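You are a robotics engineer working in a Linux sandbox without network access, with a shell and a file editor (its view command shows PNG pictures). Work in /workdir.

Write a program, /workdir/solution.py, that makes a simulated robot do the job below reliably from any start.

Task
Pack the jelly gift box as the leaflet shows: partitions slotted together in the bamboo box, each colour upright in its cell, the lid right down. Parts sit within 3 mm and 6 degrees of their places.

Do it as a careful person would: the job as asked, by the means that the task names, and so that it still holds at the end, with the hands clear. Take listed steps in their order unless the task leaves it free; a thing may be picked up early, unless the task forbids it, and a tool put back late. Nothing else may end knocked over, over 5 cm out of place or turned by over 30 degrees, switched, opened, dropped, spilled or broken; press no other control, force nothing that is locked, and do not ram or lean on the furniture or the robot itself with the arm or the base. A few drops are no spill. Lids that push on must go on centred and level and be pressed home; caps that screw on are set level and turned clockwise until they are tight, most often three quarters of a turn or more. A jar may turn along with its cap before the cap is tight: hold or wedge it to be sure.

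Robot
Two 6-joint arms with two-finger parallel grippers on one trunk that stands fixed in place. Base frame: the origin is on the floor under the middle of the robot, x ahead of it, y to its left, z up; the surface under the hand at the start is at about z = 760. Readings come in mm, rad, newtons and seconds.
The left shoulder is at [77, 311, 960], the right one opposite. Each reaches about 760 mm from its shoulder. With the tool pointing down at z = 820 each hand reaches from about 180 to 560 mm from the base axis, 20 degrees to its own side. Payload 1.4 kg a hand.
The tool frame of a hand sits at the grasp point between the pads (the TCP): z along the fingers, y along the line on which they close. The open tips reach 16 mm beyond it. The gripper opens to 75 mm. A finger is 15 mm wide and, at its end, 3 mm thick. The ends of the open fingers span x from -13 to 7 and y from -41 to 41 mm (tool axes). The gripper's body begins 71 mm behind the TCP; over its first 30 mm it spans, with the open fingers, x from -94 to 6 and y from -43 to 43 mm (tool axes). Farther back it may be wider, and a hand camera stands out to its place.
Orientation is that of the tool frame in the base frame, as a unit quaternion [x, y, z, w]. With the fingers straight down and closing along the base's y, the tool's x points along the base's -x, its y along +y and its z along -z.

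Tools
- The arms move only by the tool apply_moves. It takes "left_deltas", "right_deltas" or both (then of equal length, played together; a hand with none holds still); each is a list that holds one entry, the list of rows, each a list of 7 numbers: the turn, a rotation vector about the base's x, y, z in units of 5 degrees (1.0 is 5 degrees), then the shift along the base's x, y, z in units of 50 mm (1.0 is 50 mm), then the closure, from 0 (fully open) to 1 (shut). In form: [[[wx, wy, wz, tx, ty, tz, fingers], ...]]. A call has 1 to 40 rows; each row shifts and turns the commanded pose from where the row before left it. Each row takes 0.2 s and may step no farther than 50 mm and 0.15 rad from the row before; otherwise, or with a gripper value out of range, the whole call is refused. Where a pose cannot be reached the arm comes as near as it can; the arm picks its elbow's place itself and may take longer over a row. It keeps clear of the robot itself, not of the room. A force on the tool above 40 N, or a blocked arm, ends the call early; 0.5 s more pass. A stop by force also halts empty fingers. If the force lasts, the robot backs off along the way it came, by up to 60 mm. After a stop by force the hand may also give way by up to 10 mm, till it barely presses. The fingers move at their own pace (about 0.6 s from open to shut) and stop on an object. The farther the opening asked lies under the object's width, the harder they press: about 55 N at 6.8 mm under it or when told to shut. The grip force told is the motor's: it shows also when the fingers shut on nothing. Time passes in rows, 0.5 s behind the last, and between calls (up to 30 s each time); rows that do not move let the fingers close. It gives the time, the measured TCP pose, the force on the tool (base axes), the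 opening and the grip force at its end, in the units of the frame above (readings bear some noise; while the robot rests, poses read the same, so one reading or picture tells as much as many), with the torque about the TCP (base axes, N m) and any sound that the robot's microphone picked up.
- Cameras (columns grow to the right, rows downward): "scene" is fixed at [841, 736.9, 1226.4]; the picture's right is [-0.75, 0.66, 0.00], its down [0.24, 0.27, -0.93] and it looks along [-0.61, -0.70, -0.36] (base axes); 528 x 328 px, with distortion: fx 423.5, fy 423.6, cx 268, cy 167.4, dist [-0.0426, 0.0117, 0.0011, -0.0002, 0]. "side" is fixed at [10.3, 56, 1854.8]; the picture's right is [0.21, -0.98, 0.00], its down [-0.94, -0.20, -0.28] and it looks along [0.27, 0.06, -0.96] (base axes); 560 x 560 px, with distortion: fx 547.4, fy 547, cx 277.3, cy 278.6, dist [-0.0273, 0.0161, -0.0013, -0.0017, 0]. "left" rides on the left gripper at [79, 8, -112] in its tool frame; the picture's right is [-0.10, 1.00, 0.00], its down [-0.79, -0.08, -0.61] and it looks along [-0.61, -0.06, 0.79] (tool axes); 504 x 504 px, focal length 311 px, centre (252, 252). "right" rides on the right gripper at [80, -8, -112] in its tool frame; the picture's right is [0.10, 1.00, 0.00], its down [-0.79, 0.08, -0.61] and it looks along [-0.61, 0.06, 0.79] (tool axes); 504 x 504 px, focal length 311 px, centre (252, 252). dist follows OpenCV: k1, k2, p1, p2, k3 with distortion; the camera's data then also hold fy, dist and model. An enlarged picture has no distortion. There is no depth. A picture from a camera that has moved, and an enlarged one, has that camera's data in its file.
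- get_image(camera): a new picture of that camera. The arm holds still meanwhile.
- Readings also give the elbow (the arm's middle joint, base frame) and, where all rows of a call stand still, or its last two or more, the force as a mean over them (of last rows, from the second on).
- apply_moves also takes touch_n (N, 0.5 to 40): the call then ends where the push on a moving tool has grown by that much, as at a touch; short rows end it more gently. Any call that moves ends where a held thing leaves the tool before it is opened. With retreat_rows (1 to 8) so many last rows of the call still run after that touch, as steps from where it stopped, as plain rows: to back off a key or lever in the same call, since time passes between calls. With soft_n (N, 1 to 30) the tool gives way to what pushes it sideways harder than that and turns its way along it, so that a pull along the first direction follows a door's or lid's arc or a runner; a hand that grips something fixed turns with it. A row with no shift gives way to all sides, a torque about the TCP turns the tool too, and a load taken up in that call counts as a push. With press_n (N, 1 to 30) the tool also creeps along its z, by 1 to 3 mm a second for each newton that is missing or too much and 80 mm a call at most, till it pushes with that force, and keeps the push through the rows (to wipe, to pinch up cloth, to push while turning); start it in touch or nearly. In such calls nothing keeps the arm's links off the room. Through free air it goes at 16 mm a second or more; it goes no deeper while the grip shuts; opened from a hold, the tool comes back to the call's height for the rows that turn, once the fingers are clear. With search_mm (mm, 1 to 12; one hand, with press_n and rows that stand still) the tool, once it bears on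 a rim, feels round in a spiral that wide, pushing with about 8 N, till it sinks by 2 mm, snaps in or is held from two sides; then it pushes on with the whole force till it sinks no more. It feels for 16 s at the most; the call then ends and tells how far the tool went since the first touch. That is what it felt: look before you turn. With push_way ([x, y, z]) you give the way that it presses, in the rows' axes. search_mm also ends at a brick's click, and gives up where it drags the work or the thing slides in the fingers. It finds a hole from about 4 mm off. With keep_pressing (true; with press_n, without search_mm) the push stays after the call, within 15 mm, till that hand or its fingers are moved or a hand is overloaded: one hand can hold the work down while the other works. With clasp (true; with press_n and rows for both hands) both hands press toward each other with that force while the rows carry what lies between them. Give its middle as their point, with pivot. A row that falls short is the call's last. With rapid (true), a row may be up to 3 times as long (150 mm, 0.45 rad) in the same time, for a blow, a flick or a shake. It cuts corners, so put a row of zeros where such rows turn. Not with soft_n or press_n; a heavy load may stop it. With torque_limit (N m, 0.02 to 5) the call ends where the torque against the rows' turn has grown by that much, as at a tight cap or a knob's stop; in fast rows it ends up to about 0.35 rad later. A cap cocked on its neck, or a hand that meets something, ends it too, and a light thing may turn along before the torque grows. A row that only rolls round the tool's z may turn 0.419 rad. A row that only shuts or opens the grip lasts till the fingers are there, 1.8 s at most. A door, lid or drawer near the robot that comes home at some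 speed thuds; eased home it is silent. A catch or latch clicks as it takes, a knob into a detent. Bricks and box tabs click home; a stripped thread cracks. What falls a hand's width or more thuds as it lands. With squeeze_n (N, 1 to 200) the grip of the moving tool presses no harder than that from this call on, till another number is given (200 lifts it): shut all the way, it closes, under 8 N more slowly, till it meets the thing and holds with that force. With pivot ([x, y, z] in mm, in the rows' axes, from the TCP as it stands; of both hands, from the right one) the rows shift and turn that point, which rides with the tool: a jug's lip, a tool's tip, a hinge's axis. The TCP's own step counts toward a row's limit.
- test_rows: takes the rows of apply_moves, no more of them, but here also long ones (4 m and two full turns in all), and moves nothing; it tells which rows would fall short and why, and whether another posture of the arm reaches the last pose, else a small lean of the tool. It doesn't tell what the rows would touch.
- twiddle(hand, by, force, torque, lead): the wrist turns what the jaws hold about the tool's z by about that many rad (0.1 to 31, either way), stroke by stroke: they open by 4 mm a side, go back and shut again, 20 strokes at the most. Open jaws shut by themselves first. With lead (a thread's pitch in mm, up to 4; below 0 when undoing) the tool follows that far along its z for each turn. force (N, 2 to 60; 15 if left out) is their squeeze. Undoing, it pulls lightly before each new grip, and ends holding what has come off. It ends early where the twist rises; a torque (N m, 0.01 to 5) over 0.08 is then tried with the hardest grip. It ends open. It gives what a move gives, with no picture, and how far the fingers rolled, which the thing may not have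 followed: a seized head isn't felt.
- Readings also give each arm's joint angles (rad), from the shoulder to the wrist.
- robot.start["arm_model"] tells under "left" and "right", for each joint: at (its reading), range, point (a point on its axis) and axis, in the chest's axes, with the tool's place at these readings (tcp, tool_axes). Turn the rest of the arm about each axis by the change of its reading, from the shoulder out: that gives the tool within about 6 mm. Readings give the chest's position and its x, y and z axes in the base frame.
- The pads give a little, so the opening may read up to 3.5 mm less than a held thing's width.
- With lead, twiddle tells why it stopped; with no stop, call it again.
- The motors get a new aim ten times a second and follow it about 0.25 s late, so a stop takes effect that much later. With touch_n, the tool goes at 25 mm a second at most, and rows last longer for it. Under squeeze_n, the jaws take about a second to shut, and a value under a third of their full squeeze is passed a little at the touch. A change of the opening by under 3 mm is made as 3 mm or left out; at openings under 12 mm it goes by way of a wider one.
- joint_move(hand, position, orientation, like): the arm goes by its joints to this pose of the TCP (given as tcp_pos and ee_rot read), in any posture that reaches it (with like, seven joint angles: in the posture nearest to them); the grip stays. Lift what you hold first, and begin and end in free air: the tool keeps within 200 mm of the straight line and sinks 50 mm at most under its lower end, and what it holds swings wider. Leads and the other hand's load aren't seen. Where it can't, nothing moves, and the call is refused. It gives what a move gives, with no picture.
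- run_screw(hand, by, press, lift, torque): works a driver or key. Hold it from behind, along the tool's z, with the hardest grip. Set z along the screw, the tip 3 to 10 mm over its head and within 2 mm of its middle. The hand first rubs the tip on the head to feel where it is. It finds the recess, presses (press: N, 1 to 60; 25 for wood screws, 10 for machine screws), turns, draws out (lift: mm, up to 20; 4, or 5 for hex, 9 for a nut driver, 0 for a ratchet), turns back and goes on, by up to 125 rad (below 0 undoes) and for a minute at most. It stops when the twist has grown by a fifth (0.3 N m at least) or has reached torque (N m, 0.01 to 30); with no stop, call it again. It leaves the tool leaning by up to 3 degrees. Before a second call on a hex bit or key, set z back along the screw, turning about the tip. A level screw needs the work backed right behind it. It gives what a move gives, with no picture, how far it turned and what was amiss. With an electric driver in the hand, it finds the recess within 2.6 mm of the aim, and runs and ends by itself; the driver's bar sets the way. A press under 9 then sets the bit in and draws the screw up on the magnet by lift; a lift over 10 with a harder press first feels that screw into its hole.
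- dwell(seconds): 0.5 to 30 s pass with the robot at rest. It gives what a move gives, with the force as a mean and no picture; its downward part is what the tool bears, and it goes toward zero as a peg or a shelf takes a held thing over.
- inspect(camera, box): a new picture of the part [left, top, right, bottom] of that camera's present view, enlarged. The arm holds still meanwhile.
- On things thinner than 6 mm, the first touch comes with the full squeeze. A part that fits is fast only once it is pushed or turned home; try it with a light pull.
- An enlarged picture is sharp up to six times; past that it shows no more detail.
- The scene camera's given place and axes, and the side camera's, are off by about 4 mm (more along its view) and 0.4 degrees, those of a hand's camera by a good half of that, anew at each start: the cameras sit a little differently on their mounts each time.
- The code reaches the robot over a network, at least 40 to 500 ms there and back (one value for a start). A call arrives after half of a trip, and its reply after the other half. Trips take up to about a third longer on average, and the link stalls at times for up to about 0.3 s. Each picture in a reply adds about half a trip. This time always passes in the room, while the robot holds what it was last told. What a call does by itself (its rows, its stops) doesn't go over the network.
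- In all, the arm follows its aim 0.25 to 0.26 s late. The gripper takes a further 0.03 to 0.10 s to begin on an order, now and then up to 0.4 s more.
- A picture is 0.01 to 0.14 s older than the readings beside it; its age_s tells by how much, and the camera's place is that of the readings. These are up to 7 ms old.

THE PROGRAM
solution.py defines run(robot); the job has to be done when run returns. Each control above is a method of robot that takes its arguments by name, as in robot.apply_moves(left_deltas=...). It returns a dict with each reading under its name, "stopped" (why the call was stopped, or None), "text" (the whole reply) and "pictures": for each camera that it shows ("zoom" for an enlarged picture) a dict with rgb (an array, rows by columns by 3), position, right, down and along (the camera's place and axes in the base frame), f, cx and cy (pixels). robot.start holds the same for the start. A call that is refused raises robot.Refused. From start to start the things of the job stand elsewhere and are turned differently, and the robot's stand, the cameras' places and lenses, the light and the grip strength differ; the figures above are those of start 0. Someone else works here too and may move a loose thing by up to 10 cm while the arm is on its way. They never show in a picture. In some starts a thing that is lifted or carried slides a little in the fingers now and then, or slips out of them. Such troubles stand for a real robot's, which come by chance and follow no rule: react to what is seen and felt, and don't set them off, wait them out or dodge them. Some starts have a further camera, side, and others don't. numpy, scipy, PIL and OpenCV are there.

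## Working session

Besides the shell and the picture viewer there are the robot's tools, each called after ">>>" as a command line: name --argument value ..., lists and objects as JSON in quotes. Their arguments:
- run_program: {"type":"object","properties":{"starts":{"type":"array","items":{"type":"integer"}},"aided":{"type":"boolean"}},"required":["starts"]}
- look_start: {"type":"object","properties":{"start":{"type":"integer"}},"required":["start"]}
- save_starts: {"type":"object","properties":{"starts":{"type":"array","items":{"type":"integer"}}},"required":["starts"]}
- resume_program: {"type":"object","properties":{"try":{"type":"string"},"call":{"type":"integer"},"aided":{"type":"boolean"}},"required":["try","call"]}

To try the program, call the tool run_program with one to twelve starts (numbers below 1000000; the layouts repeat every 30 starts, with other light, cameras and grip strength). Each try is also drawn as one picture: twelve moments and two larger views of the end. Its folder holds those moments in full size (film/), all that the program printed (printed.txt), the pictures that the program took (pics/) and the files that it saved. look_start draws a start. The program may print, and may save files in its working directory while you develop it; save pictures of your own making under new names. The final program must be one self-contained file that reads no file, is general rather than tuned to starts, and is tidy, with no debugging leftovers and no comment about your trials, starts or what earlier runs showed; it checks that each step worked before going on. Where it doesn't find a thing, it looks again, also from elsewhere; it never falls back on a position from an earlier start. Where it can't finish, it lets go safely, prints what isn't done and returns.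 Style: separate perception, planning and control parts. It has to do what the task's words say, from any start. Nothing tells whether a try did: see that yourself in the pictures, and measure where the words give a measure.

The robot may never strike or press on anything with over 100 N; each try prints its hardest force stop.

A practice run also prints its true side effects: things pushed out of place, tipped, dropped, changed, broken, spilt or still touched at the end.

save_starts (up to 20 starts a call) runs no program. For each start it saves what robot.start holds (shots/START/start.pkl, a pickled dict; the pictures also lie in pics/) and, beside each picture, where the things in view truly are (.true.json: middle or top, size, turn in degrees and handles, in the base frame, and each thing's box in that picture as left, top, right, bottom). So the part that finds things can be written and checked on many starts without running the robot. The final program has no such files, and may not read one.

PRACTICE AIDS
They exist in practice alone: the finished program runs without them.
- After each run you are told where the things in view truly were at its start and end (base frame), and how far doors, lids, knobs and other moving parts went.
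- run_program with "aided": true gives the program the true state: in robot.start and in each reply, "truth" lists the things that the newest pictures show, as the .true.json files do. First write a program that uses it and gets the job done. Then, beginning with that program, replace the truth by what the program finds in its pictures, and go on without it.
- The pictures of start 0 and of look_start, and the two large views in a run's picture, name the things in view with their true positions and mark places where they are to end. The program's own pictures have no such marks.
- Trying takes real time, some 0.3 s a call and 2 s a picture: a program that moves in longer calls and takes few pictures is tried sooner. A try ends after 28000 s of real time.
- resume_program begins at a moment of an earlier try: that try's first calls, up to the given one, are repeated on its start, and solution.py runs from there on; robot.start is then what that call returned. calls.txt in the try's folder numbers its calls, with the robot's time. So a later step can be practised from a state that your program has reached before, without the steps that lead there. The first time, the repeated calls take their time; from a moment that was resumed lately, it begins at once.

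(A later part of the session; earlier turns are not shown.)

```bash
cd /workdir && cat parts/3_perception.py
```

```text
# ======================================================================================
# Perception
# ======================================================================================

# The fingers' outlines in the right hand's picture, shut and fully open.
FINGERS = np.array([
    [[(245, 213), (251, 213), (251, 232), (234, 358), (157, 358), (168, 328), (229, 246)],
     [(257, 214), (262, 215), (274, 252), (310, 305), (345, 360), (248, 360), (253, 232)]],
    [[(167, 205), (174, 207), (174, 232), (155, 358), (15, 358), (43, 315), (138, 240)],
     [(333, 220), (338, 221), (363, 258), (414, 308), (468, 360), (329, 360), (326, 240)]]], float)

CHANNELS = {
    "wood": lambda r, g, b: 0.6 * r + 0.4 * g - b,
    "bright": lambda r, g, b: (r + g + b) / 3,
    "white": lambda r, g, b: np.minimum(np.minimum(r, g), b),
    "pale": lambda r, g, b: np.dstack([b, 1.2 * b - 0.7 * r]),      # against grey, and against wood
    "red": lambda r, g, b: r - (g + b) / 2,
}


def gripper_mask(side, opening, size):
    mask = np.zeros(size, np.uint8)
    for outline in FINGERS[0] + (FINGERS[1] - FINGERS[0]) * opening / 75:
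        cv2.fillPoly(mask, [outline.round().astype(np.int32)], 1)
    mask[358:] = 1
    mask = cv2.dilate(mask, cv2.getStructuringElement(cv2.MORPH_ELLIPSE, (15, 15)))
    return (mask if side == "right" else mask[:, ::-1]) > 0


def sample(image, pixels, how=cv2.INTER_LINEAR):
    grid = pixels.reshape(len(pixels), -1, 2).astype(np.float32)
    values = cv2.remap(image, grid[..., 0], grid[..., 1], how, borderMode=cv2.BORDER_REPLICATE)
    return values.reshape(pixels.shape[:-1] + image.shape[2:])


class View:
    """A hand camera's picture, and where it was taken from."""

    def __init__(self, picture, pose, side, opening):
        self.rgb = picture["rgb"].astype(np.float32)
        self.focal, self.centre = picture["f"], np.array([picture["cx"], picture["cy"]]) - 0.5
        self.pose = pose
        self.masked = gripper_mask(side, opening, self.rgb.shape[:2])

    def channel(self, name):
        return CHANNELS[name](*cv2.split(self.rgb))

    def project(self, points):
        local = carry(inv(self.pose), points)
        return local[..., :2] / np.maximum(local[..., 2:], 1) * self.focal + self.centre

    def shows(self, pixels):
        inside = ((pixels > 3) & (pixels < np.array(self.masked.shape[::-1]) - 4)).all(-1)
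        columns, rows = pixels[inside].round().astype(int).T
        inside[inside] = ~self.masked[rows, columns]
        return inside


class Plan:
    """A view redrawn as a map of the level plane at height z."""

    def __init__(self, view, z, centre, radius, cell):
        steps = np.arange(-radius, radius + cell, cell)
        x, y = np.meshgrid(centre[0] + steps, centre[1] + steps, indexing="ij")
        self.points, self.cell = np.dstack([x, y, np.full_like(x, z)]), cell
        pixels = view.project(self.points)
        self.seen = view.shows(pixels)
        self.rgb = sample(view.rgb, pixels)

    def channel(self, name):
        return CHANNELS[name](*cv2.split(self.rgb))

    def match(self, evidence, pattern, radius, yaws):
        """For each cell, the best agreement of the evidence with a turned pattern, and its yaw."""
        evidence = np.where(self.seen, evidence, 0).astype(np.float32)
        count = int(radius / self.cell)
        x, y = np.mgrid[-count:count + 1, -count:count + 1] * self.cell
        best, best_yaw = np.full(evidence.shape, -np.inf), np.zeros(evidence.shape)
        for yaw in yaws:
            cos, sin = np.cos(yaw), np.sin(yaw)
            kernel = pattern(np.abs(x * cos + y * sin), np.abs(y * cos - x * sin)).astype(np.float32)
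            score = cv2.filter2D(evidence, -1, kernel / np.abs(kernel).sum(), borderType=cv2.BORDER_CONSTANT)
            best_yaw[score > best] = yaw
            best = np.maximum(best, score)
        return best, best_yaw

    def peaks(self, score, least, apart, most):
        """The cells with the highest scores, some way apart."""
        score, found = score.copy(), []
        while len(found) < most and score.max() > least:
            found.append(np.unravel_index(score.argmax(), score.shape))
            score[norm(self.points - self.points[found[-1]], axis=2) < apart] = -np.inf
        return found


def spread(x, y, z, roll_degrees, pitch_degrees, yaw_degrees):
    """How uncertain a pose is, along and about its own axes."""
    return np.array([x, y, z, roll_degrees * DEG, pitch_degrees * DEG, yaw_degrees * DEG])


@dataclass
class Fit:
    pose: np.ndarray
    support: float      # the share of the edge samples in sight that were found
    count: int          # how many were found


def edge_offsets(image, pixels, normals, reach, response):
    """Searches across edges. Gives how far off each one lies, and how strong it is."""
    steps = np.arange(-reach - 2, reach + 2.01, 0.5)
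    tangents = normals[:, ::-1] * [1, -1]
    grid = (pixels[:, None, None] + steps[:, None, None] * normals[:, None, None]
            + np.array([-1.5, 0, 1.5])[:, None] * tangents[:, None, None])
    strength = response(sample(image, grid, cv2.INTER_CUBIC).mean(2))
    steps = steps[3:-3]
    peak = (strength[:, 1:-1] >= strength[:, :-2]) & (strength[:, 1:-1] > strength[:, 2:])
    score = np.where(peak, strength[:, 1:-1] * np.exp(-0.5 * (steps[1:-1] / reach) ** 2), 0)
    best = score.argmax(1) + 1
    before, top, after = (strength[np.arange(len(pixels)), best + i] for i in (-1, 0, 1))
    fine = np.clip(0.5 * (before - after) / np.minimum(before - 2 * top + after, -1e-6), -1, 1)
    return steps[best] + 0.5 * fine, np.where(score.max(1) > 0, top, 0)


def rise(profile):
    return np.atleast_3d(profile[:, 4:-2] - profile[:, 2:-4]).max(2)


def change(profile):
    return norm(profile[:, 4:-2] - profile[:, 2:-4], axis=2)


def ridge(profile):
    sides = profile[:, :-6], profile[:, 6:]
    return profile[:, 3:-3] - (sides[0] + sides[1]) / 2 - 0.35 * np.abs(sides[0] - sides[1])


def in_sight(view, shape, pose, others):
    """Which of a shape's edge samples the view shows."""
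    eye, world = view.pose[:3, 3], carry(pose, shape.points)
    seen = view.shows(view.project(world)) & ~shape.hides(carry(inv(pose), eye), shape.points)
    for other in others:
        back = inv(other.pose)
        seen[seen] = ~other.shape.hides(carry(back, eye), carry(back, world[seen]), 1.0)
    return seen


def edge_normals(view, pose, points, along, inward):
    """Where edge samples lie in the picture, and the directions across them, toward their faces."""
    pixels = view.project(carry(pose, points))
    normals = unit(view.project(carry(pose, points + 0.1 * along)) - pixels)[:, ::-1] * [1, -1]
    normals[(normals * (view.project(carry(pose, points + 0.1 * inward)) - pixels)).sum(1) < 0] *= -1
    return pixels, normals


def find_edges(view, shape, pose, others, reach):
    """Pairs the shape's edge samples in sight with edges in the picture.

    Gives the samples, the pixels found, the edges' normals and weights from 0 to 1."""
    eye, seen = carry(inv(pose), view.pose[:3, 3]), in_sight(view, shape, pose, others)
    kind, points, along, inward = (values[seen] for values in (shape.kind, shape.points, shape.along, shape.inward))
    rays = unit(points - eye)
    aside = unit(np.cross(rays, along))
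    outline = np.zeros(len(points), bool)
    for sign in (1, -1) if shape.outline else ():
        free = (kind <= CREASE) & ~shape.hides(eye, points + sign * 0.15 * aside + 80 * rays)
        inward[free], outline[free] = -sign * aside[free], True
    pixels, normals = edge_normals(view, pose, points, along, inward)
    offsets, weights = np.zeros(len(points)), np.full(len(points), np.nan)
    coarse = reach > 5
    for chosen, channel, response in ((outline, shape.outline, rise), (kind == BORDER, shape.face, rise),
                                      (kind == LINE, shape.face, ridge),
                                      ((kind == CREASE) & ~outline & (reach < 3), None, change)):
        if chosen.any():
            image = view.channel(channel) if channel else view.rgb
            if coarse and channel == "wood":
                image = cv2.GaussianBlur(2 * np.clip(image, -10, 40), (0, 0), 1)
            offsets[chosen], strength = edge_offsets(image, pixels[chosen], normals[chosen], reach, response)
            weights[chosen] = np.clip(strength / 20, 0, 1) ** 2
    used = ~np.isnan(weights)
    return points[used], (pixels + offsets[:, None] * normals)[used], normals[used], weights[used]


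def fit_pose(view, shape, guess, doubt, others=(), reach=8.0, start=None):
    """Moves a shape, held to a guess by the given doubt, onto its edges in the picture."""
    pose = guess if start is None else start
    for reach in [reach / 2 ** i for i in range(6) if reach / 2 ** i > 2.4] + [2.0, 2.0]:
        points, pixels, normals, weights = find_edges(view, shape, pose, others, reach)
        if len(points) < 8:
            return Fit(guess, 0.0, 0)
        for step in range(5):
            seen_as = inv(view.pose) @ pose
            local = carry(seen_as, points)
            misses = ((view.project(carry(pose, points)) - pixels) * normals).sum(1)
            pull = np.c_[normals, -(normals * local[:, :2]).sum(1) / local[:, 2]] * view.focal / local[:, 2:]
            pull = pull @ seen_as[:3, :3]
            slope = np.c_[pull, np.cross(points, pull)]
            trust = weights / (1 + (misses / (reach / 4 if step else reach)) ** 2) ** 2 / (reach / 2)
            drift = gap(inv(guess) @ pose, np.eye(4))
            pose = pose @ nudge(-np.linalg.solve(slope.T @ (slope * trust[:, None]) + np.diag(doubt ** -2.0),
                                                 slope.T @ (trust * misses) + drift / doubt ** 2))
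    found = (np.abs(misses) < 0.9) & (weights > 0.1)
    return Fit(pose, found.mean(), found.sum())


def paleness(rgb):
    """From -1 to 1: how well colours match a partition's, in light or in shade."""
    tint = np.log((rgb[..., 2] + 2) / (rgb[..., 0] + 2))
    return np.where(rgb.min(-1) > 205, 1, np.clip(2 - np.abs(tint + 0.27) / 0.09, -1, 1))


def end_contrasts(view, shape, pose, shifts):
    """For each end in sight and each lengthwise shift: how clearly a partition's colour stops there."""
    half, steps, contrasts = shape.corners[:, 0].max(), np.arange(-3.75, 4, 0.5), []
    for sign in (1, -1):
        profile = np.array([(half, 0, 0), (half, 0, 20), (half - 2, 0, 22), (half - 7, 0, 22)]) * [sign, 1, 1]
        pixels = view.project(carry(pose, profile))
        inward = unit(pixels[3] - pixels[2])
        corner = profile[(pixels @ inward).argmin()]
        if view.shows(view.project(carry(pose, [corner + (3 * sign, 0, 0), corner]))).all():
            ends = view.project(carry(pose, corner + np.outer(shifts, (1, 0, 0))))
            across = sample(view.rgb, ends[:, None] + steps[:, None] * inward)
            contrasts.append((paleness(across) * np.sign(steps)).mean(1))
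    return contrasts


def fit_strip(view, shape, guess, doubt, others=(), reach=8.0):
    """Like fit_pose. A partition's place along its length is found from where its colour ends."""
    across = np.r_[0.01, doubt[1:]]
    pose = fit_pose(view, shape, guess, across, others, reach).pose
    shifts = np.linspace(-4, 4, 161) * doubt[0]
    contrasts = end_contrasts(view, shape, pose, shifts)
    best = np.argmax(sum(contrasts) - 0.02 * (shifts / doubt[0]) ** 2)
    shift = flat(shifts[best], 0, 0)
    fit = fit_pose(view, shape, guess @ shift, across, others, 2.0, start=pose @ shift)
    fit.support = (fit.support + min((contrast[best] for contrast in contrasts), default=0.45)) / 2
    return fit


def box_candidates(view, centre, radius):
    """Rough poses of wood-coloured rectangles of the box's size."""
    def pattern(u, v):
        outside = np.maximum(u - 115, v - 63)
        return (outside < -4) - 1.5 * ((outside > 8) & (outside < 28))

    plan = Plan(view, TABLE + 12, centre, radius + 150, 4.0)
    wood = plan.channel("wood") / (plan.channel("bright") + 10)
    score, yaw = plan.match(np.clip((wood - 0.25) * 10, -1, 1), pattern, 170, np.arange(-180, 0, 4) * DEG)
    return [flat(*plan.points[cell][:2], TABLE, yaw[cell]) for cell in plan.peaks(score, 0.45, 60, 3)]


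def strip_candidates(view, shape, centre, radius, z):
    """Rough poses of thin, pale bars of a partition's length."""
    half = shape.corners[:, 0].max()

    def pattern(u, v):
        return ((u < half - 2) * ((v < 1.6) - 0.3 * ((v > 4) & (v < 8)))
                - 1.5 * ((u > half + 3) & (u < half + 16) & (v < 1.6)))

    plan = Plan(view, z + STRIP_HEIGHT, centre, radius + half, 1.5)
    bright = plan.channel("bright")
    pale = (bright - cv2.morphologyEx(bright, cv2.MORPH_OPEN, np.ones((6, 6)))) / 12 - 1.5
    evidence = np.clip(np.minimum(pale, plan.channel("wood") / 5), -1, 1)
    score, yaw = plan.match(evidence, pattern, half + 16, np.arange(-180, 0, 110 / half) * DEG)
    return [flat(*plan.points[cell][:2], z, yaw[cell]) for cell in plan.peaks(score, 0.4, 20, 24)]


def lid_candidates(view, centre, radius, z):
    """Rough poses of red bands with a bow across their middle."""
    def pattern(u, v):
        return (((u < 5) & (v < 58)) | ((u < 20) & (v < 7))) - 0.4 * ((u > 10) & (u < 24) & (v > 22) & (v < 60))

    plan = Plan(view, z + LID_HEIGHT, centre, radius + 60, 2.0)
    red, green, blue = cv2.split(plan.rgb)
    evidence = np.clip(((red - np.maximum(green, blue)) - 2 * np.abs(green - blue)) / (red + 20) * 10 - 1.5, -1, 1)
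    score, yaw = plan.match(evidence, pattern, 66, np.arange(-180, 0, 3) * DEG)
    return [flat(*plan.points[cell][:2], z, yaw[cell]) for cell in plan.peaks(score, 0.5, 40, 3)]


def cup_candidates(view, centre, radius, z):
    """Rough poses of the white rings that are printed on the cups' tops."""
    def pattern(u, v):
        r = np.hypot(u, v)
        return (np.abs(r - 15.3) < 0.7) - 0.5 * (np.abs(r - 12.8) < 0.9)

    plan = Plan(view, z + CUP_HEIGHT, centre, radius + 20, 0.8)
    white = plan.channel("white")
    line = white - cv2.morphologyEx(white, cv2.MORPH_OPEN, np.ones((5, 5)))
    score, _ = plan.match(np.clip(line / 10 - 1, -1, 1), pattern, 17, [0])
    return [flat(*plan.points[cell][:2], z) for cell in plan.peaks(score, 0.35, 25, 16)]


def cup_colour(view, pose):
    """The name of the colour of a cup's top, or None if it has none."""
    pixels = view.project(carry(pose, np.vstack([circle(r, CUP_HEIGHT, 24) for r in (9, 11, 13)])))
    colour = np.median(sample(view.rgb, pixels[:, None])[view.shows(pixels), 0], axis=0)
    hue, saturation, _ = cv2.cvtColor(colour.reshape(1, 1, 3).astype(np.float32), cv2.COLOR_RGB2HSV)[0, 0]
    names = ((13, "red"), (65, "orange"), (170, "green"), (245, "blue"), (325, "purple"), (361, "red"))
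    return next(name for limit, name in names if hue < limit) if saturation > 0.18 else None


def refit(view, shape, guess, doubt, others=(), reach=8.0):
    """The pose of a thing that is close to the guess, or None if the picture does not bear it out."""
    fit = (fit_strip if shape in (LONG, SHORT) and doubt[0] > 1 else fit_pose)(view, shape, guess, doubt, others, reach)
    note(view, shape, fit, guess) #DEV
    return fit.pose if fit.support > 0.65 and fit.count > (40 if shape is BOX else 6) else None


def spot(view, thing, centre, radius, z, others):
    """The poses of all things of that kind which stand upright at about the height z."""
    if thing.shape is CUP:
        guesses, doubt, reach = cup_candidates(view, centre, radius, z), spread(4, 4, 3, 0.5, 0.5, 0.1), 3
    elif thing.shape is LID:
        guesses, doubt, reach = lid_candidates(view, centre, radius, z), spread(5, 5, 3, 2, 2, 3), 12
    else:
        guesses, doubt, reach = strip_candidates(view, thing.shape, centre, radius, z), spread(3, 3, 2, 0.3, 0.3, 2), 6
    found = []
    for guess in guesses:
        if not any(other.covers(guess[:3, 3], 8) for other in found + list(others)):
            pose = refit(view, thing.shape, guess, doubt, (), reach)
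            if pose is not None and (thing.colour is None or cup_colour(view, pose) == thing.colour):
                found.append(Thing(thing.name, thing.shape, pose))
    return [other.pose for other in found]


def spot_box(view, centre, others=()):
    """The box's pose, when it may be anywhere in the picture, or None."""
    for guess in box_candidates(view, centre, 200):
        pose = refit(view, BOX, guess, spread(20, 20, 20, 5, 5, 5), others, reach=40)
        if pose is not None:
            return pose
    return None


def calibrate(arms, sightings, box):
    """Finds the joints' zero errors, the cameras' mounts and the box, from looks at the box.

    A sighting is an arm, its joint readings, its slack, and the box's pose in its camera."""
    doubt = np.r_[np.full(6, 3 * DEG), spread(2, 2, 2, 0.3, 0.3, 0.3)]
    noise = spread(0.5, 0.5, 0.7, 0.15, 0.15, 0.1)

    def unpack(numbers):
        errors = numbers[4:].reshape(len(arms), 12)
        moved = flat(*numbers[:3]) @ box @ flat(0, 0, 0, numbers[3] * DEG)
        return moved, errors, dict(zip(arms, errors * doubt))

    def misses(numbers):
        pose, errors, of = unpack(numbers)
        seen = [arm.chain.pose(joints + of[arm][:6] + slack) @ arm.design_mount @ nudge(of[arm][6:]) @ local
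                for arm, joints, slack, local in sightings]
        return np.r_[np.ravel([gap(s, pose) / noise for s in seen]), errors.ravel(), numbers[2] / 1.0]

    result = least_squares(misses, np.zeros(4 + 12 * len(arms)), loss="soft_l1", f_scale=2.0)
    pose, _, of = unpack(result.x)
    return pose, of, np.sqrt(np.mean(result.fun[:6 * len(sightings)] ** 2))
```

```bash
cd /workdir && cat parts/4_planning.py parts/5_control.py
```

```text
# ======================================================================================
# Planning
# ======================================================================================

TRANSIT = TABLE + 112       # the tool's height for moves across the table


# ---- Postures and paths ----

def bearing(chain, point):
    """The direction from the arm's foot to a point."""
    away = point[:2] - chain.points[0, :2]
    return np.arctan2(away[1], away[0])


def posture(chain, pose, room=1.0):
    """The joints for a pose with the elbow up, or None if they leave too little room to their limits."""
    swing = bearing(chain, pose[:3, 3])
    roll = wrap(swing - yaw_of(pose) + np.pi)
    joints, miss = chain.solve(pose, np.array([swing, 0.7, 1.2, 1.0, 1.57, roll]))
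    free = np.minimum(joints - chain.limits[:, 0], chain.limits[:, 1] - joints)
    return joints if miss < 0.1 and free.min() > 0.1 * room and joints[2] > 0.45 * room else None


def line(chain, joints, goal, step):
    """Joints along the straight line to a pose, or as near to it as they can, at most step mm apart."""
    start = chain.pose(joints)
    way = gap(goal, start)
    count = int(np.ceil(max(norm(way[:3]), norm(way[3:]) * 330, 0.01) / step))
    path = []
    for i in range(count):
        joints = chain.solve(between(start, goal, (i + 1) / count), joints)[0]
        path.append(joints)
    return path


def swing_path(chain, joints, end):
    """Joints along an even sweep between two postures that does not dip on the way."""
    first, last = chain.pose(joints), chain.pose(end)
    way = gap(last, first)
    count = int(np.ceil(max(norm(way[:3]) / 30, norm(way[3:]) / 0.09, np.abs(end - joints).max() / 0.1, 1)))
    path = []
    for part in np.arange(1, count + 1) / count:
        mean = joints + (end - joints) * part
        path.append(chain.solve(at_height(chain.pose(mean), first[2, 3] + way[2] * part), mean)[0])
    return path


# ---- Views ----

def facing(point, distance, yaw, pitch, roll=0.0):
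    """The hand's pose that shows a point at a distance, clear of the fingers in the picture."""
    pose = hand_pose(point, yaw, pitch) @ nudge([0, 0, 0, roll, 0, 0])
    return pose @ flat(0.25 * distance - 80, 0, 112 - 0.97 * distance)


def viewpoint(arm, point, distance, swing, pitch_degrees):
    """The view of a point that comes nearest to the wanted one and is within reach, or None."""
    for share in (1, 0.5):
        for pitch in sorted(range(-30, 51, 5), key=lambda p: abs(p - pitch_degrees)):
            pose = facing(point, distance, bearing(arm.chain, point) + share * swing, pitch * DEG)
            if pose[2, 3] > TABLE + 100 and arm.reaches(pose):
                return pose
    return None


def calibration_views(chain, box, count):
    """Views of the box from postures as different as can be, in the order of the wrist's roll."""
    centre = box[:3, 3] + [0, 0, 15]
    poses = [facing(centre, distance, bearing(chain, centre) + swing * DEG, pitch * DEG, roll * DEG)
             for distance in (220, 290) for swing in (-65, -30, 0, 30, 65)
             for pitch in (0, 18, 36) for roll in (-15, 15)]
    options = [(pose, posture(chain, pose)) for pose in poses if pose[2, 3] > TABLE + 115 and nearness(pose) > 190]
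    options = [option for option in options if option[1] is not None]
    scale = np.array([3, 2, 1.5, 2, 2, 1])
    chosen = options[:1]
    while len(chosen) < min(count, len(options)):
        chosen.append(max(options, key=lambda o: min(norm((o[1] - c[1]) * scale) for c in chosen)))
    return [pose for pose, joints in sorted(chosen, key=lambda c: c[1][5])]


def nearness(pose):
    """The least x of a hand's tips, camera and heel: the robot's own body lies that way."""
    return carry(pose, [(0, 0, 0), (80, 0, -112), (-94, 0, -85)])[:, 0].min()


# ---- Grips ----

@dataclass
class Handling:
    """How a kind of part is held and carried."""
    opening: float          # of the fingers, on the way down to it
    release: float          # of the fingers, in the box
    squeeze: float
    widths: tuple           # the openings that show that it is held
    carry_height: float     # of its foot
    hover: np.ndarray       # its pose over its seat, from which it goes in
    grips: list             # poses of the hand in the part's frame, the best first
    easy: int               # so many of them are upright enough to be content with


def grip_at(point, yaw, pitch_degrees, depth):
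    """The hand's pose that puts a spot on the pads, so far beyond the TCP, at the point."""
    return hand_pose(point, yaw, pitch_degrees * DEG) @ flat(2, 0, -depth)


def entry(shape, along, far, near):
    """A partition's pose over its seat: shifted along itself, its ends' feet at these heights."""
    length = 2 * shape.corners[:, 0].max()
    return nudge([along, 0, (far + near) / 2, 0, np.arcsin((near - far) / length), 0])


LONG_GRIPS = [grip_at((-33, 0, 19), 0, pitch, 10) for pitch in (5, 12, 19, 26, 33)]
SHORT_GRIPS = [grip_at((x, 0, 17), 0, pitch, 10) for x in (18, -18) for pitch in (5, 12, 19, 26, 33)]
CUP_GRIPS = [grip_at((0, 0, 36), 0, pitch, 7) for pitch in (15, 20, 25, 30, 35, 8, 40)]
LID_GRIPS = [grip_at((0, 0, 58), yaw, pitch, 9) for yaw in (np.pi / 2, 0) for pitch in range(5, 36, 5)]
BOX_GRIPS = [grip_at((106, -25, 22), np.pi / 2, pitch, 10) for pitch in range(5, 41, 5)]
HANDLING = {
    LONG: Handling(15, 15, 200, (1.2, 4.5), TABLE + 82, entry(LONG, -1.25, 27, 36), LONG_GRIPS, 3),
    SHORT: Handling(15, 15, 200, (1.2, 4.5), TABLE + 82, entry(SHORT, -1.25, 27, 36), SHORT_GRIPS, 4),
    CUP: Handling(54, 46, 12, (27, 38), TABLE + 58, flat(0, 0, 6), CUP_GRIPS, 5),
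    LID: Handling(70, 70, 25, (14, 52), TABLE + 60, flat(0, 0, 30), LID_GRIPS, 4),
}


def turnings(chain, shape, pose):
    """The poses in which a thing looks the same."""
    if shape is CUP:
        ahead = bearing(chain, pose[:3, 3]) - yaw_of(pose)
        return [pose @ flat(0, 0, 0, ahead + swing * DEG) for swing in (0, 25, -25, 50, -50, 80, -80)]
    return [pose, pose @ flat(0, 0, 0, np.pi)]


def leaned(pose, degrees):
    """A partition's pose, with its top leaned away from the robot."""
    pivot = flat(0, 0, 14)
    return pose @ pivot @ nudge([0, 0, 0, -np.sign(pose[0, 1]) * degrees * DEG, 0, 0]) @ inv(pivot)


def suited(arm, shape, pose, grip, room=1.0, lean=0):
    """The turning of a pose at which the arm can hold a part by that grip and lift it, or None."""
    def twist(option):
        return abs(wrap(yaw_of(option @ grip) + np.pi - bearing(arm.chain, option[:3, 3])))

    for option in sorted(turnings(arm.chain, shape, pose), key=twist):
        hand = leaned(option, lean) @ grip
        lifted = at_height(leaned(option, lean) @ HANDLING[shape].hover, HANDLING[shape].carry_height) @ grip
        if arm.reaches(at_height(lifted, max(lifted[2, 3], TRANSIT)), hand, room=room):
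            return option
    return None


@dataclass
class Transfer:
    arm: "Arm"
    start: np.ndarray       # the part's pose, turned to suit the arm
    grip: np.ndarray
    lean: float             # of the hand, in degrees, to keep it off the robot's body


def plan_transfer(arms, shape, places, goal):
    """A way to take a part from one of the places, by a grip that also suits the goal; or None."""
    for lean in (0, 6, 12, 18) if shape is SHORT else (0,):
        for arm in arms:
            for grip in HANDLING[shape].grips:
                if suited(arm, shape, goal, grip) is not None:
                    for place in places:
                        start = suited(arm, shape, place, grip, lean=lean)
                        if start is not None:
                            return Transfer(arm, start, grip, lean)
    return None


def at_ease(arm, shape, seat):
    """Whether the arm reaches a seat with a grip that is upright enough."""
    handling = HANDLING[shape]
    return any(suited(arm, shape, seat, grip) is not None for grip in handling.grips[:handling.easy])


def near_place(long_partition):
    """The place for the box that is handiest for both arms: beside the board, toward the robot."""
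    board = flat(*long_partition[:2, 3], TABLE, wrap(yaw_of(long_partition) + np.pi / 2, np.pi) - np.pi / 2)
    return board @ flat(-273, max(-60, 385 - board[0, 3]), 0)


def offset(thing, seat):
    """How far a thing's farthest corner is from where its seat puts it, sideways and in height."""
    local = inv(seat) @ thing.pose
    spare = yaw_of(local) if thing.shape is CUP else yaw_of(local) - wrap(yaw_of(local), np.pi)
    errors = carry(local @ flat(0, 0, 0, -spare), thing.shape.corners) - thing.shape.corners
    return norm(errors[:, :2], axis=1).max(), np.abs(errors[:, 2]).max()


# ======================================================================================
# Control
# ======================================================================================

def camera_pose(picture):
    axes = np.c_[picture["right"], picture["down"], picture["along"]]
    return frame(Rotation.from_matrix(axes).as_matrix(), picture["position"])


class Arm:
    """One arm with its hand and camera. Poses and joints are true ones, not the readings.

    A joint trails its command by a dead band of friction, so the command leads the wanted
    angle in the direction of travel."""

    FRICTION = np.array([4, 15, 10, 7, 7, 8]) * 1e-3
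    BACKLASH = np.array([0.12 * DEG, 0, 0, 0, 0, 0])
    RUN_UP = np.array([9, 24, 16, 12, 14, 16]) * 1e-3       # travel that gets a joint sliding evenly

    def __init__(self, robot, side):
        self.robot, self.side = robot, side
        self.chain = Chain(robot.start, side)
        self.errors = np.zeros(12)                          # the joints' zeros, the camera's mount
        self.heading = np.zeros(6)                          # each joint's last direction, -1 to 1
        self.closure = 0.0
        self._note(robot.start)
        self.command = self.chain.pose(self.reading)
        self.design_mount = inv(self.command) @ camera_pose(robot.start["pictures"][side])
        self.aim = self.joints

    @property
    def slack(self):
        return -self.BACKLASH * self.heading

    @property
    def joints(self):
        return self.reading + self.errors[:6] + self.slack

    @property
    def pose(self):
        return self.chain.pose(self.joints)

    def correct(self, errors):
        self.aim = self.aim + errors[:6] - self.errors[:6]
        self.errors = errors

    def _note(self, reply):
        tool = frame(Rotation.from_quat(reply[self.side + "_ee_rot"]).as_matrix(), reply[self.side + "_tcp_pos"])
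        self.reading = self.chain.solve(tool, np.array(reply[self.side + "_joint angles"])[Chain.JOINTS])[0]
        self.opening = reply[self.side + "_gripper_width"]
        self.force = np.array(reply[self.side + "_contact_force"])

    def _row(self, step):
        return np.r_[step[3:] / (5 * DEG), step[:3] / 50, self.closure].tolist()

    def _start_afresh(self):
        """After a stop, the command is where the arm has got to."""
        self.aim = self.joints
        self.command = self.chain.pose(self.reading + self.FRICTION * self.heading)

    def reaches(self, *poses, room=1.0):
        """Whether the joints allow these poses and the robot's own body leaves room for them."""
        postures = [posture(self.chain, pose, room) for pose in poses]
        if any(joints is None for joints in postures):
            return False
        if min(map(nearness, poses)) > 260:
            return True
        stops = [flat(-5 * room, 0, 0) @ self.chain.pose(joints - self.errors[:6]) for joints in postures]
        stops = [self.command, flat(max(340 - stops[0][0, 3], 0), 0, 0) @ stops[0]] + stops
        rows = [self._row(gap(end, start)) for start, end in zip(stops, stops[1:])]
        return "body" not in self.robot.test_rows(**{self.side + "_deltas": [rows]})["text"]

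    def _play(self, rows, **options):
        for first in range(0, len(rows), 40):
            reply = self.robot.apply_moves(**{self.side + "_deltas": [rows[first:first + 40]]}, **options)
            self._note(reply)
            if reply["stopped"]:
                print("STOP", reply["stopped"], reply["text"]) #DEV
                self._start_afresh()
                raise Trouble("the %s arm stopped: %s" % (self.side, reply["stopped"]))

    def follow(self, path):
        """Takes the joints through a path, a row for each of its points."""
        rows = []
        for joints in path:
            self.heading = np.clip(self.heading + (joints - self.aim) / 7e-4, -1, 1)
            self.aim = joints
            command = self.chain.pose(joints - self.errors[:6] - self.slack + self.FRICTION * self.heading)
            step = gap(command, self.command)
            parts = int(max(norm(step[:3]) / 48, norm(step[3:]) / 0.145)) + 1
            rows += [self._row(step / parts)] * parts
            self.command = command
        self._play(rows)

    @property
    def lag(self):
        """The shift and the turn by which the hand falls short of its aim."""
        return gap(self.chain.pose(self.aim), self.pose)

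    def arrive(self):
        """Checks a move through free air, and adds a share of what it fell short to all later ones."""
        step = -0.6 * self.lag
        if norm(self.lag[:3]) > 30:
            log("SHORT", self.lag) #DEV
            self._start_afresh()
            raise Trouble("the %s arm fell short" % self.side)
        self.command = frame(turn(step[3:]) @ self.command[:3, :3], self.command[:3, 3] + step[:3])

    def slide(self, goal, step=5.0):
        """Moves the hand along a straight line."""
        self.follow(line(self.chain, self.aim, goal, step))

    def lift(self, height, step=5.0):
        self.slide(raised(self.chain.pose(self.aim), height), step)

    def urge(self, depth):
        """Adds a way down to this move and all later ones."""
        self._play([self._row(np.array([0, 0, -depth / 2, 0, 0, 0]))] * 2)

    def travel(self, goal, height=TRANSIT):
        """Goes up to a safe height, across, and down to the goal."""
        here = self.chain.pose(self.aim)
        above = at_height(goal, max(height, goal[2, 3]))
        end = posture(self.chain, above, room=0.3)
        if end is None:
            raise Trouble("a pose is out of reach")
        path = line(self.chain, self.aim, at_height(here, max(height, here[2, 3])), 15)
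        path += swing_path(self.chain, path[-1], end)
        self.follow(path + line(self.chain, end, goal, 15))
        self.arrive()

    def stroke(self, goal, rise=16.0):
        """Comes down to the goal from above. Every joint runs up to its angle the same way each
        time, so that a stroke's shortfall repeats and can be taken out of the next one."""
        path = line(self.chain, self.aim, raised(goal, rise), 8)
        down = np.array([path[-1]] + line(self.chain, path[-1], goal, rise / 4.99))
        travel = down[-1] - down[0]
        way = np.where(travel < -self.RUN_UP / 4, -1, 1)
        extra = way * np.maximum(self.RUN_UP - way * travel, 0)
        fade = np.linspace(1, 0, len(down))[:, None]
        self.follow(path[:-1] + [down[0] - extra] + list(down - extra * fade))
        self.arrive()

    def miss(self, goal, points=((0, 0, 0),)):
        """How far the given points of the hand are from where the goal puts them; height counts less."""
        return norm((carry(self.pose, points) - carry(goal, points)) * [1, 1, 0.3], axis=1).max()

    def settle(self, goal, within, points=((0, 0, 0),), tries=5):
        for _ in range(tries):
            self.stroke(goal)
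            log("stroke %.1f" % self.miss(goal, points), self.lag * [1, 1, 1, 1e3, 1e3, 1e3]) #DEV
            if self.miss(goal, points) < within:
                break

    def grip(self, opening, squeeze=None):
        self.closure = 1 - opening / 75
        self._play([[0.0] * 6 + [self.closure]] * 2, **({"squeeze_n": squeeze} if squeeze else {}))

    def look(self):
        reply = self.robot.get_image(camera=self.side)
        picture = reply["pictures"][self.side]
        self.reading = self.chain.solve(camera_pose(picture) @ inv(self.design_mount), self.reading)[0]
        view = View(picture, self.pose @ self.design_mount @ nudge(self.errors[6:]), self.side, self.opening)
        keep(view, self, reply) #DEV
        return view
```

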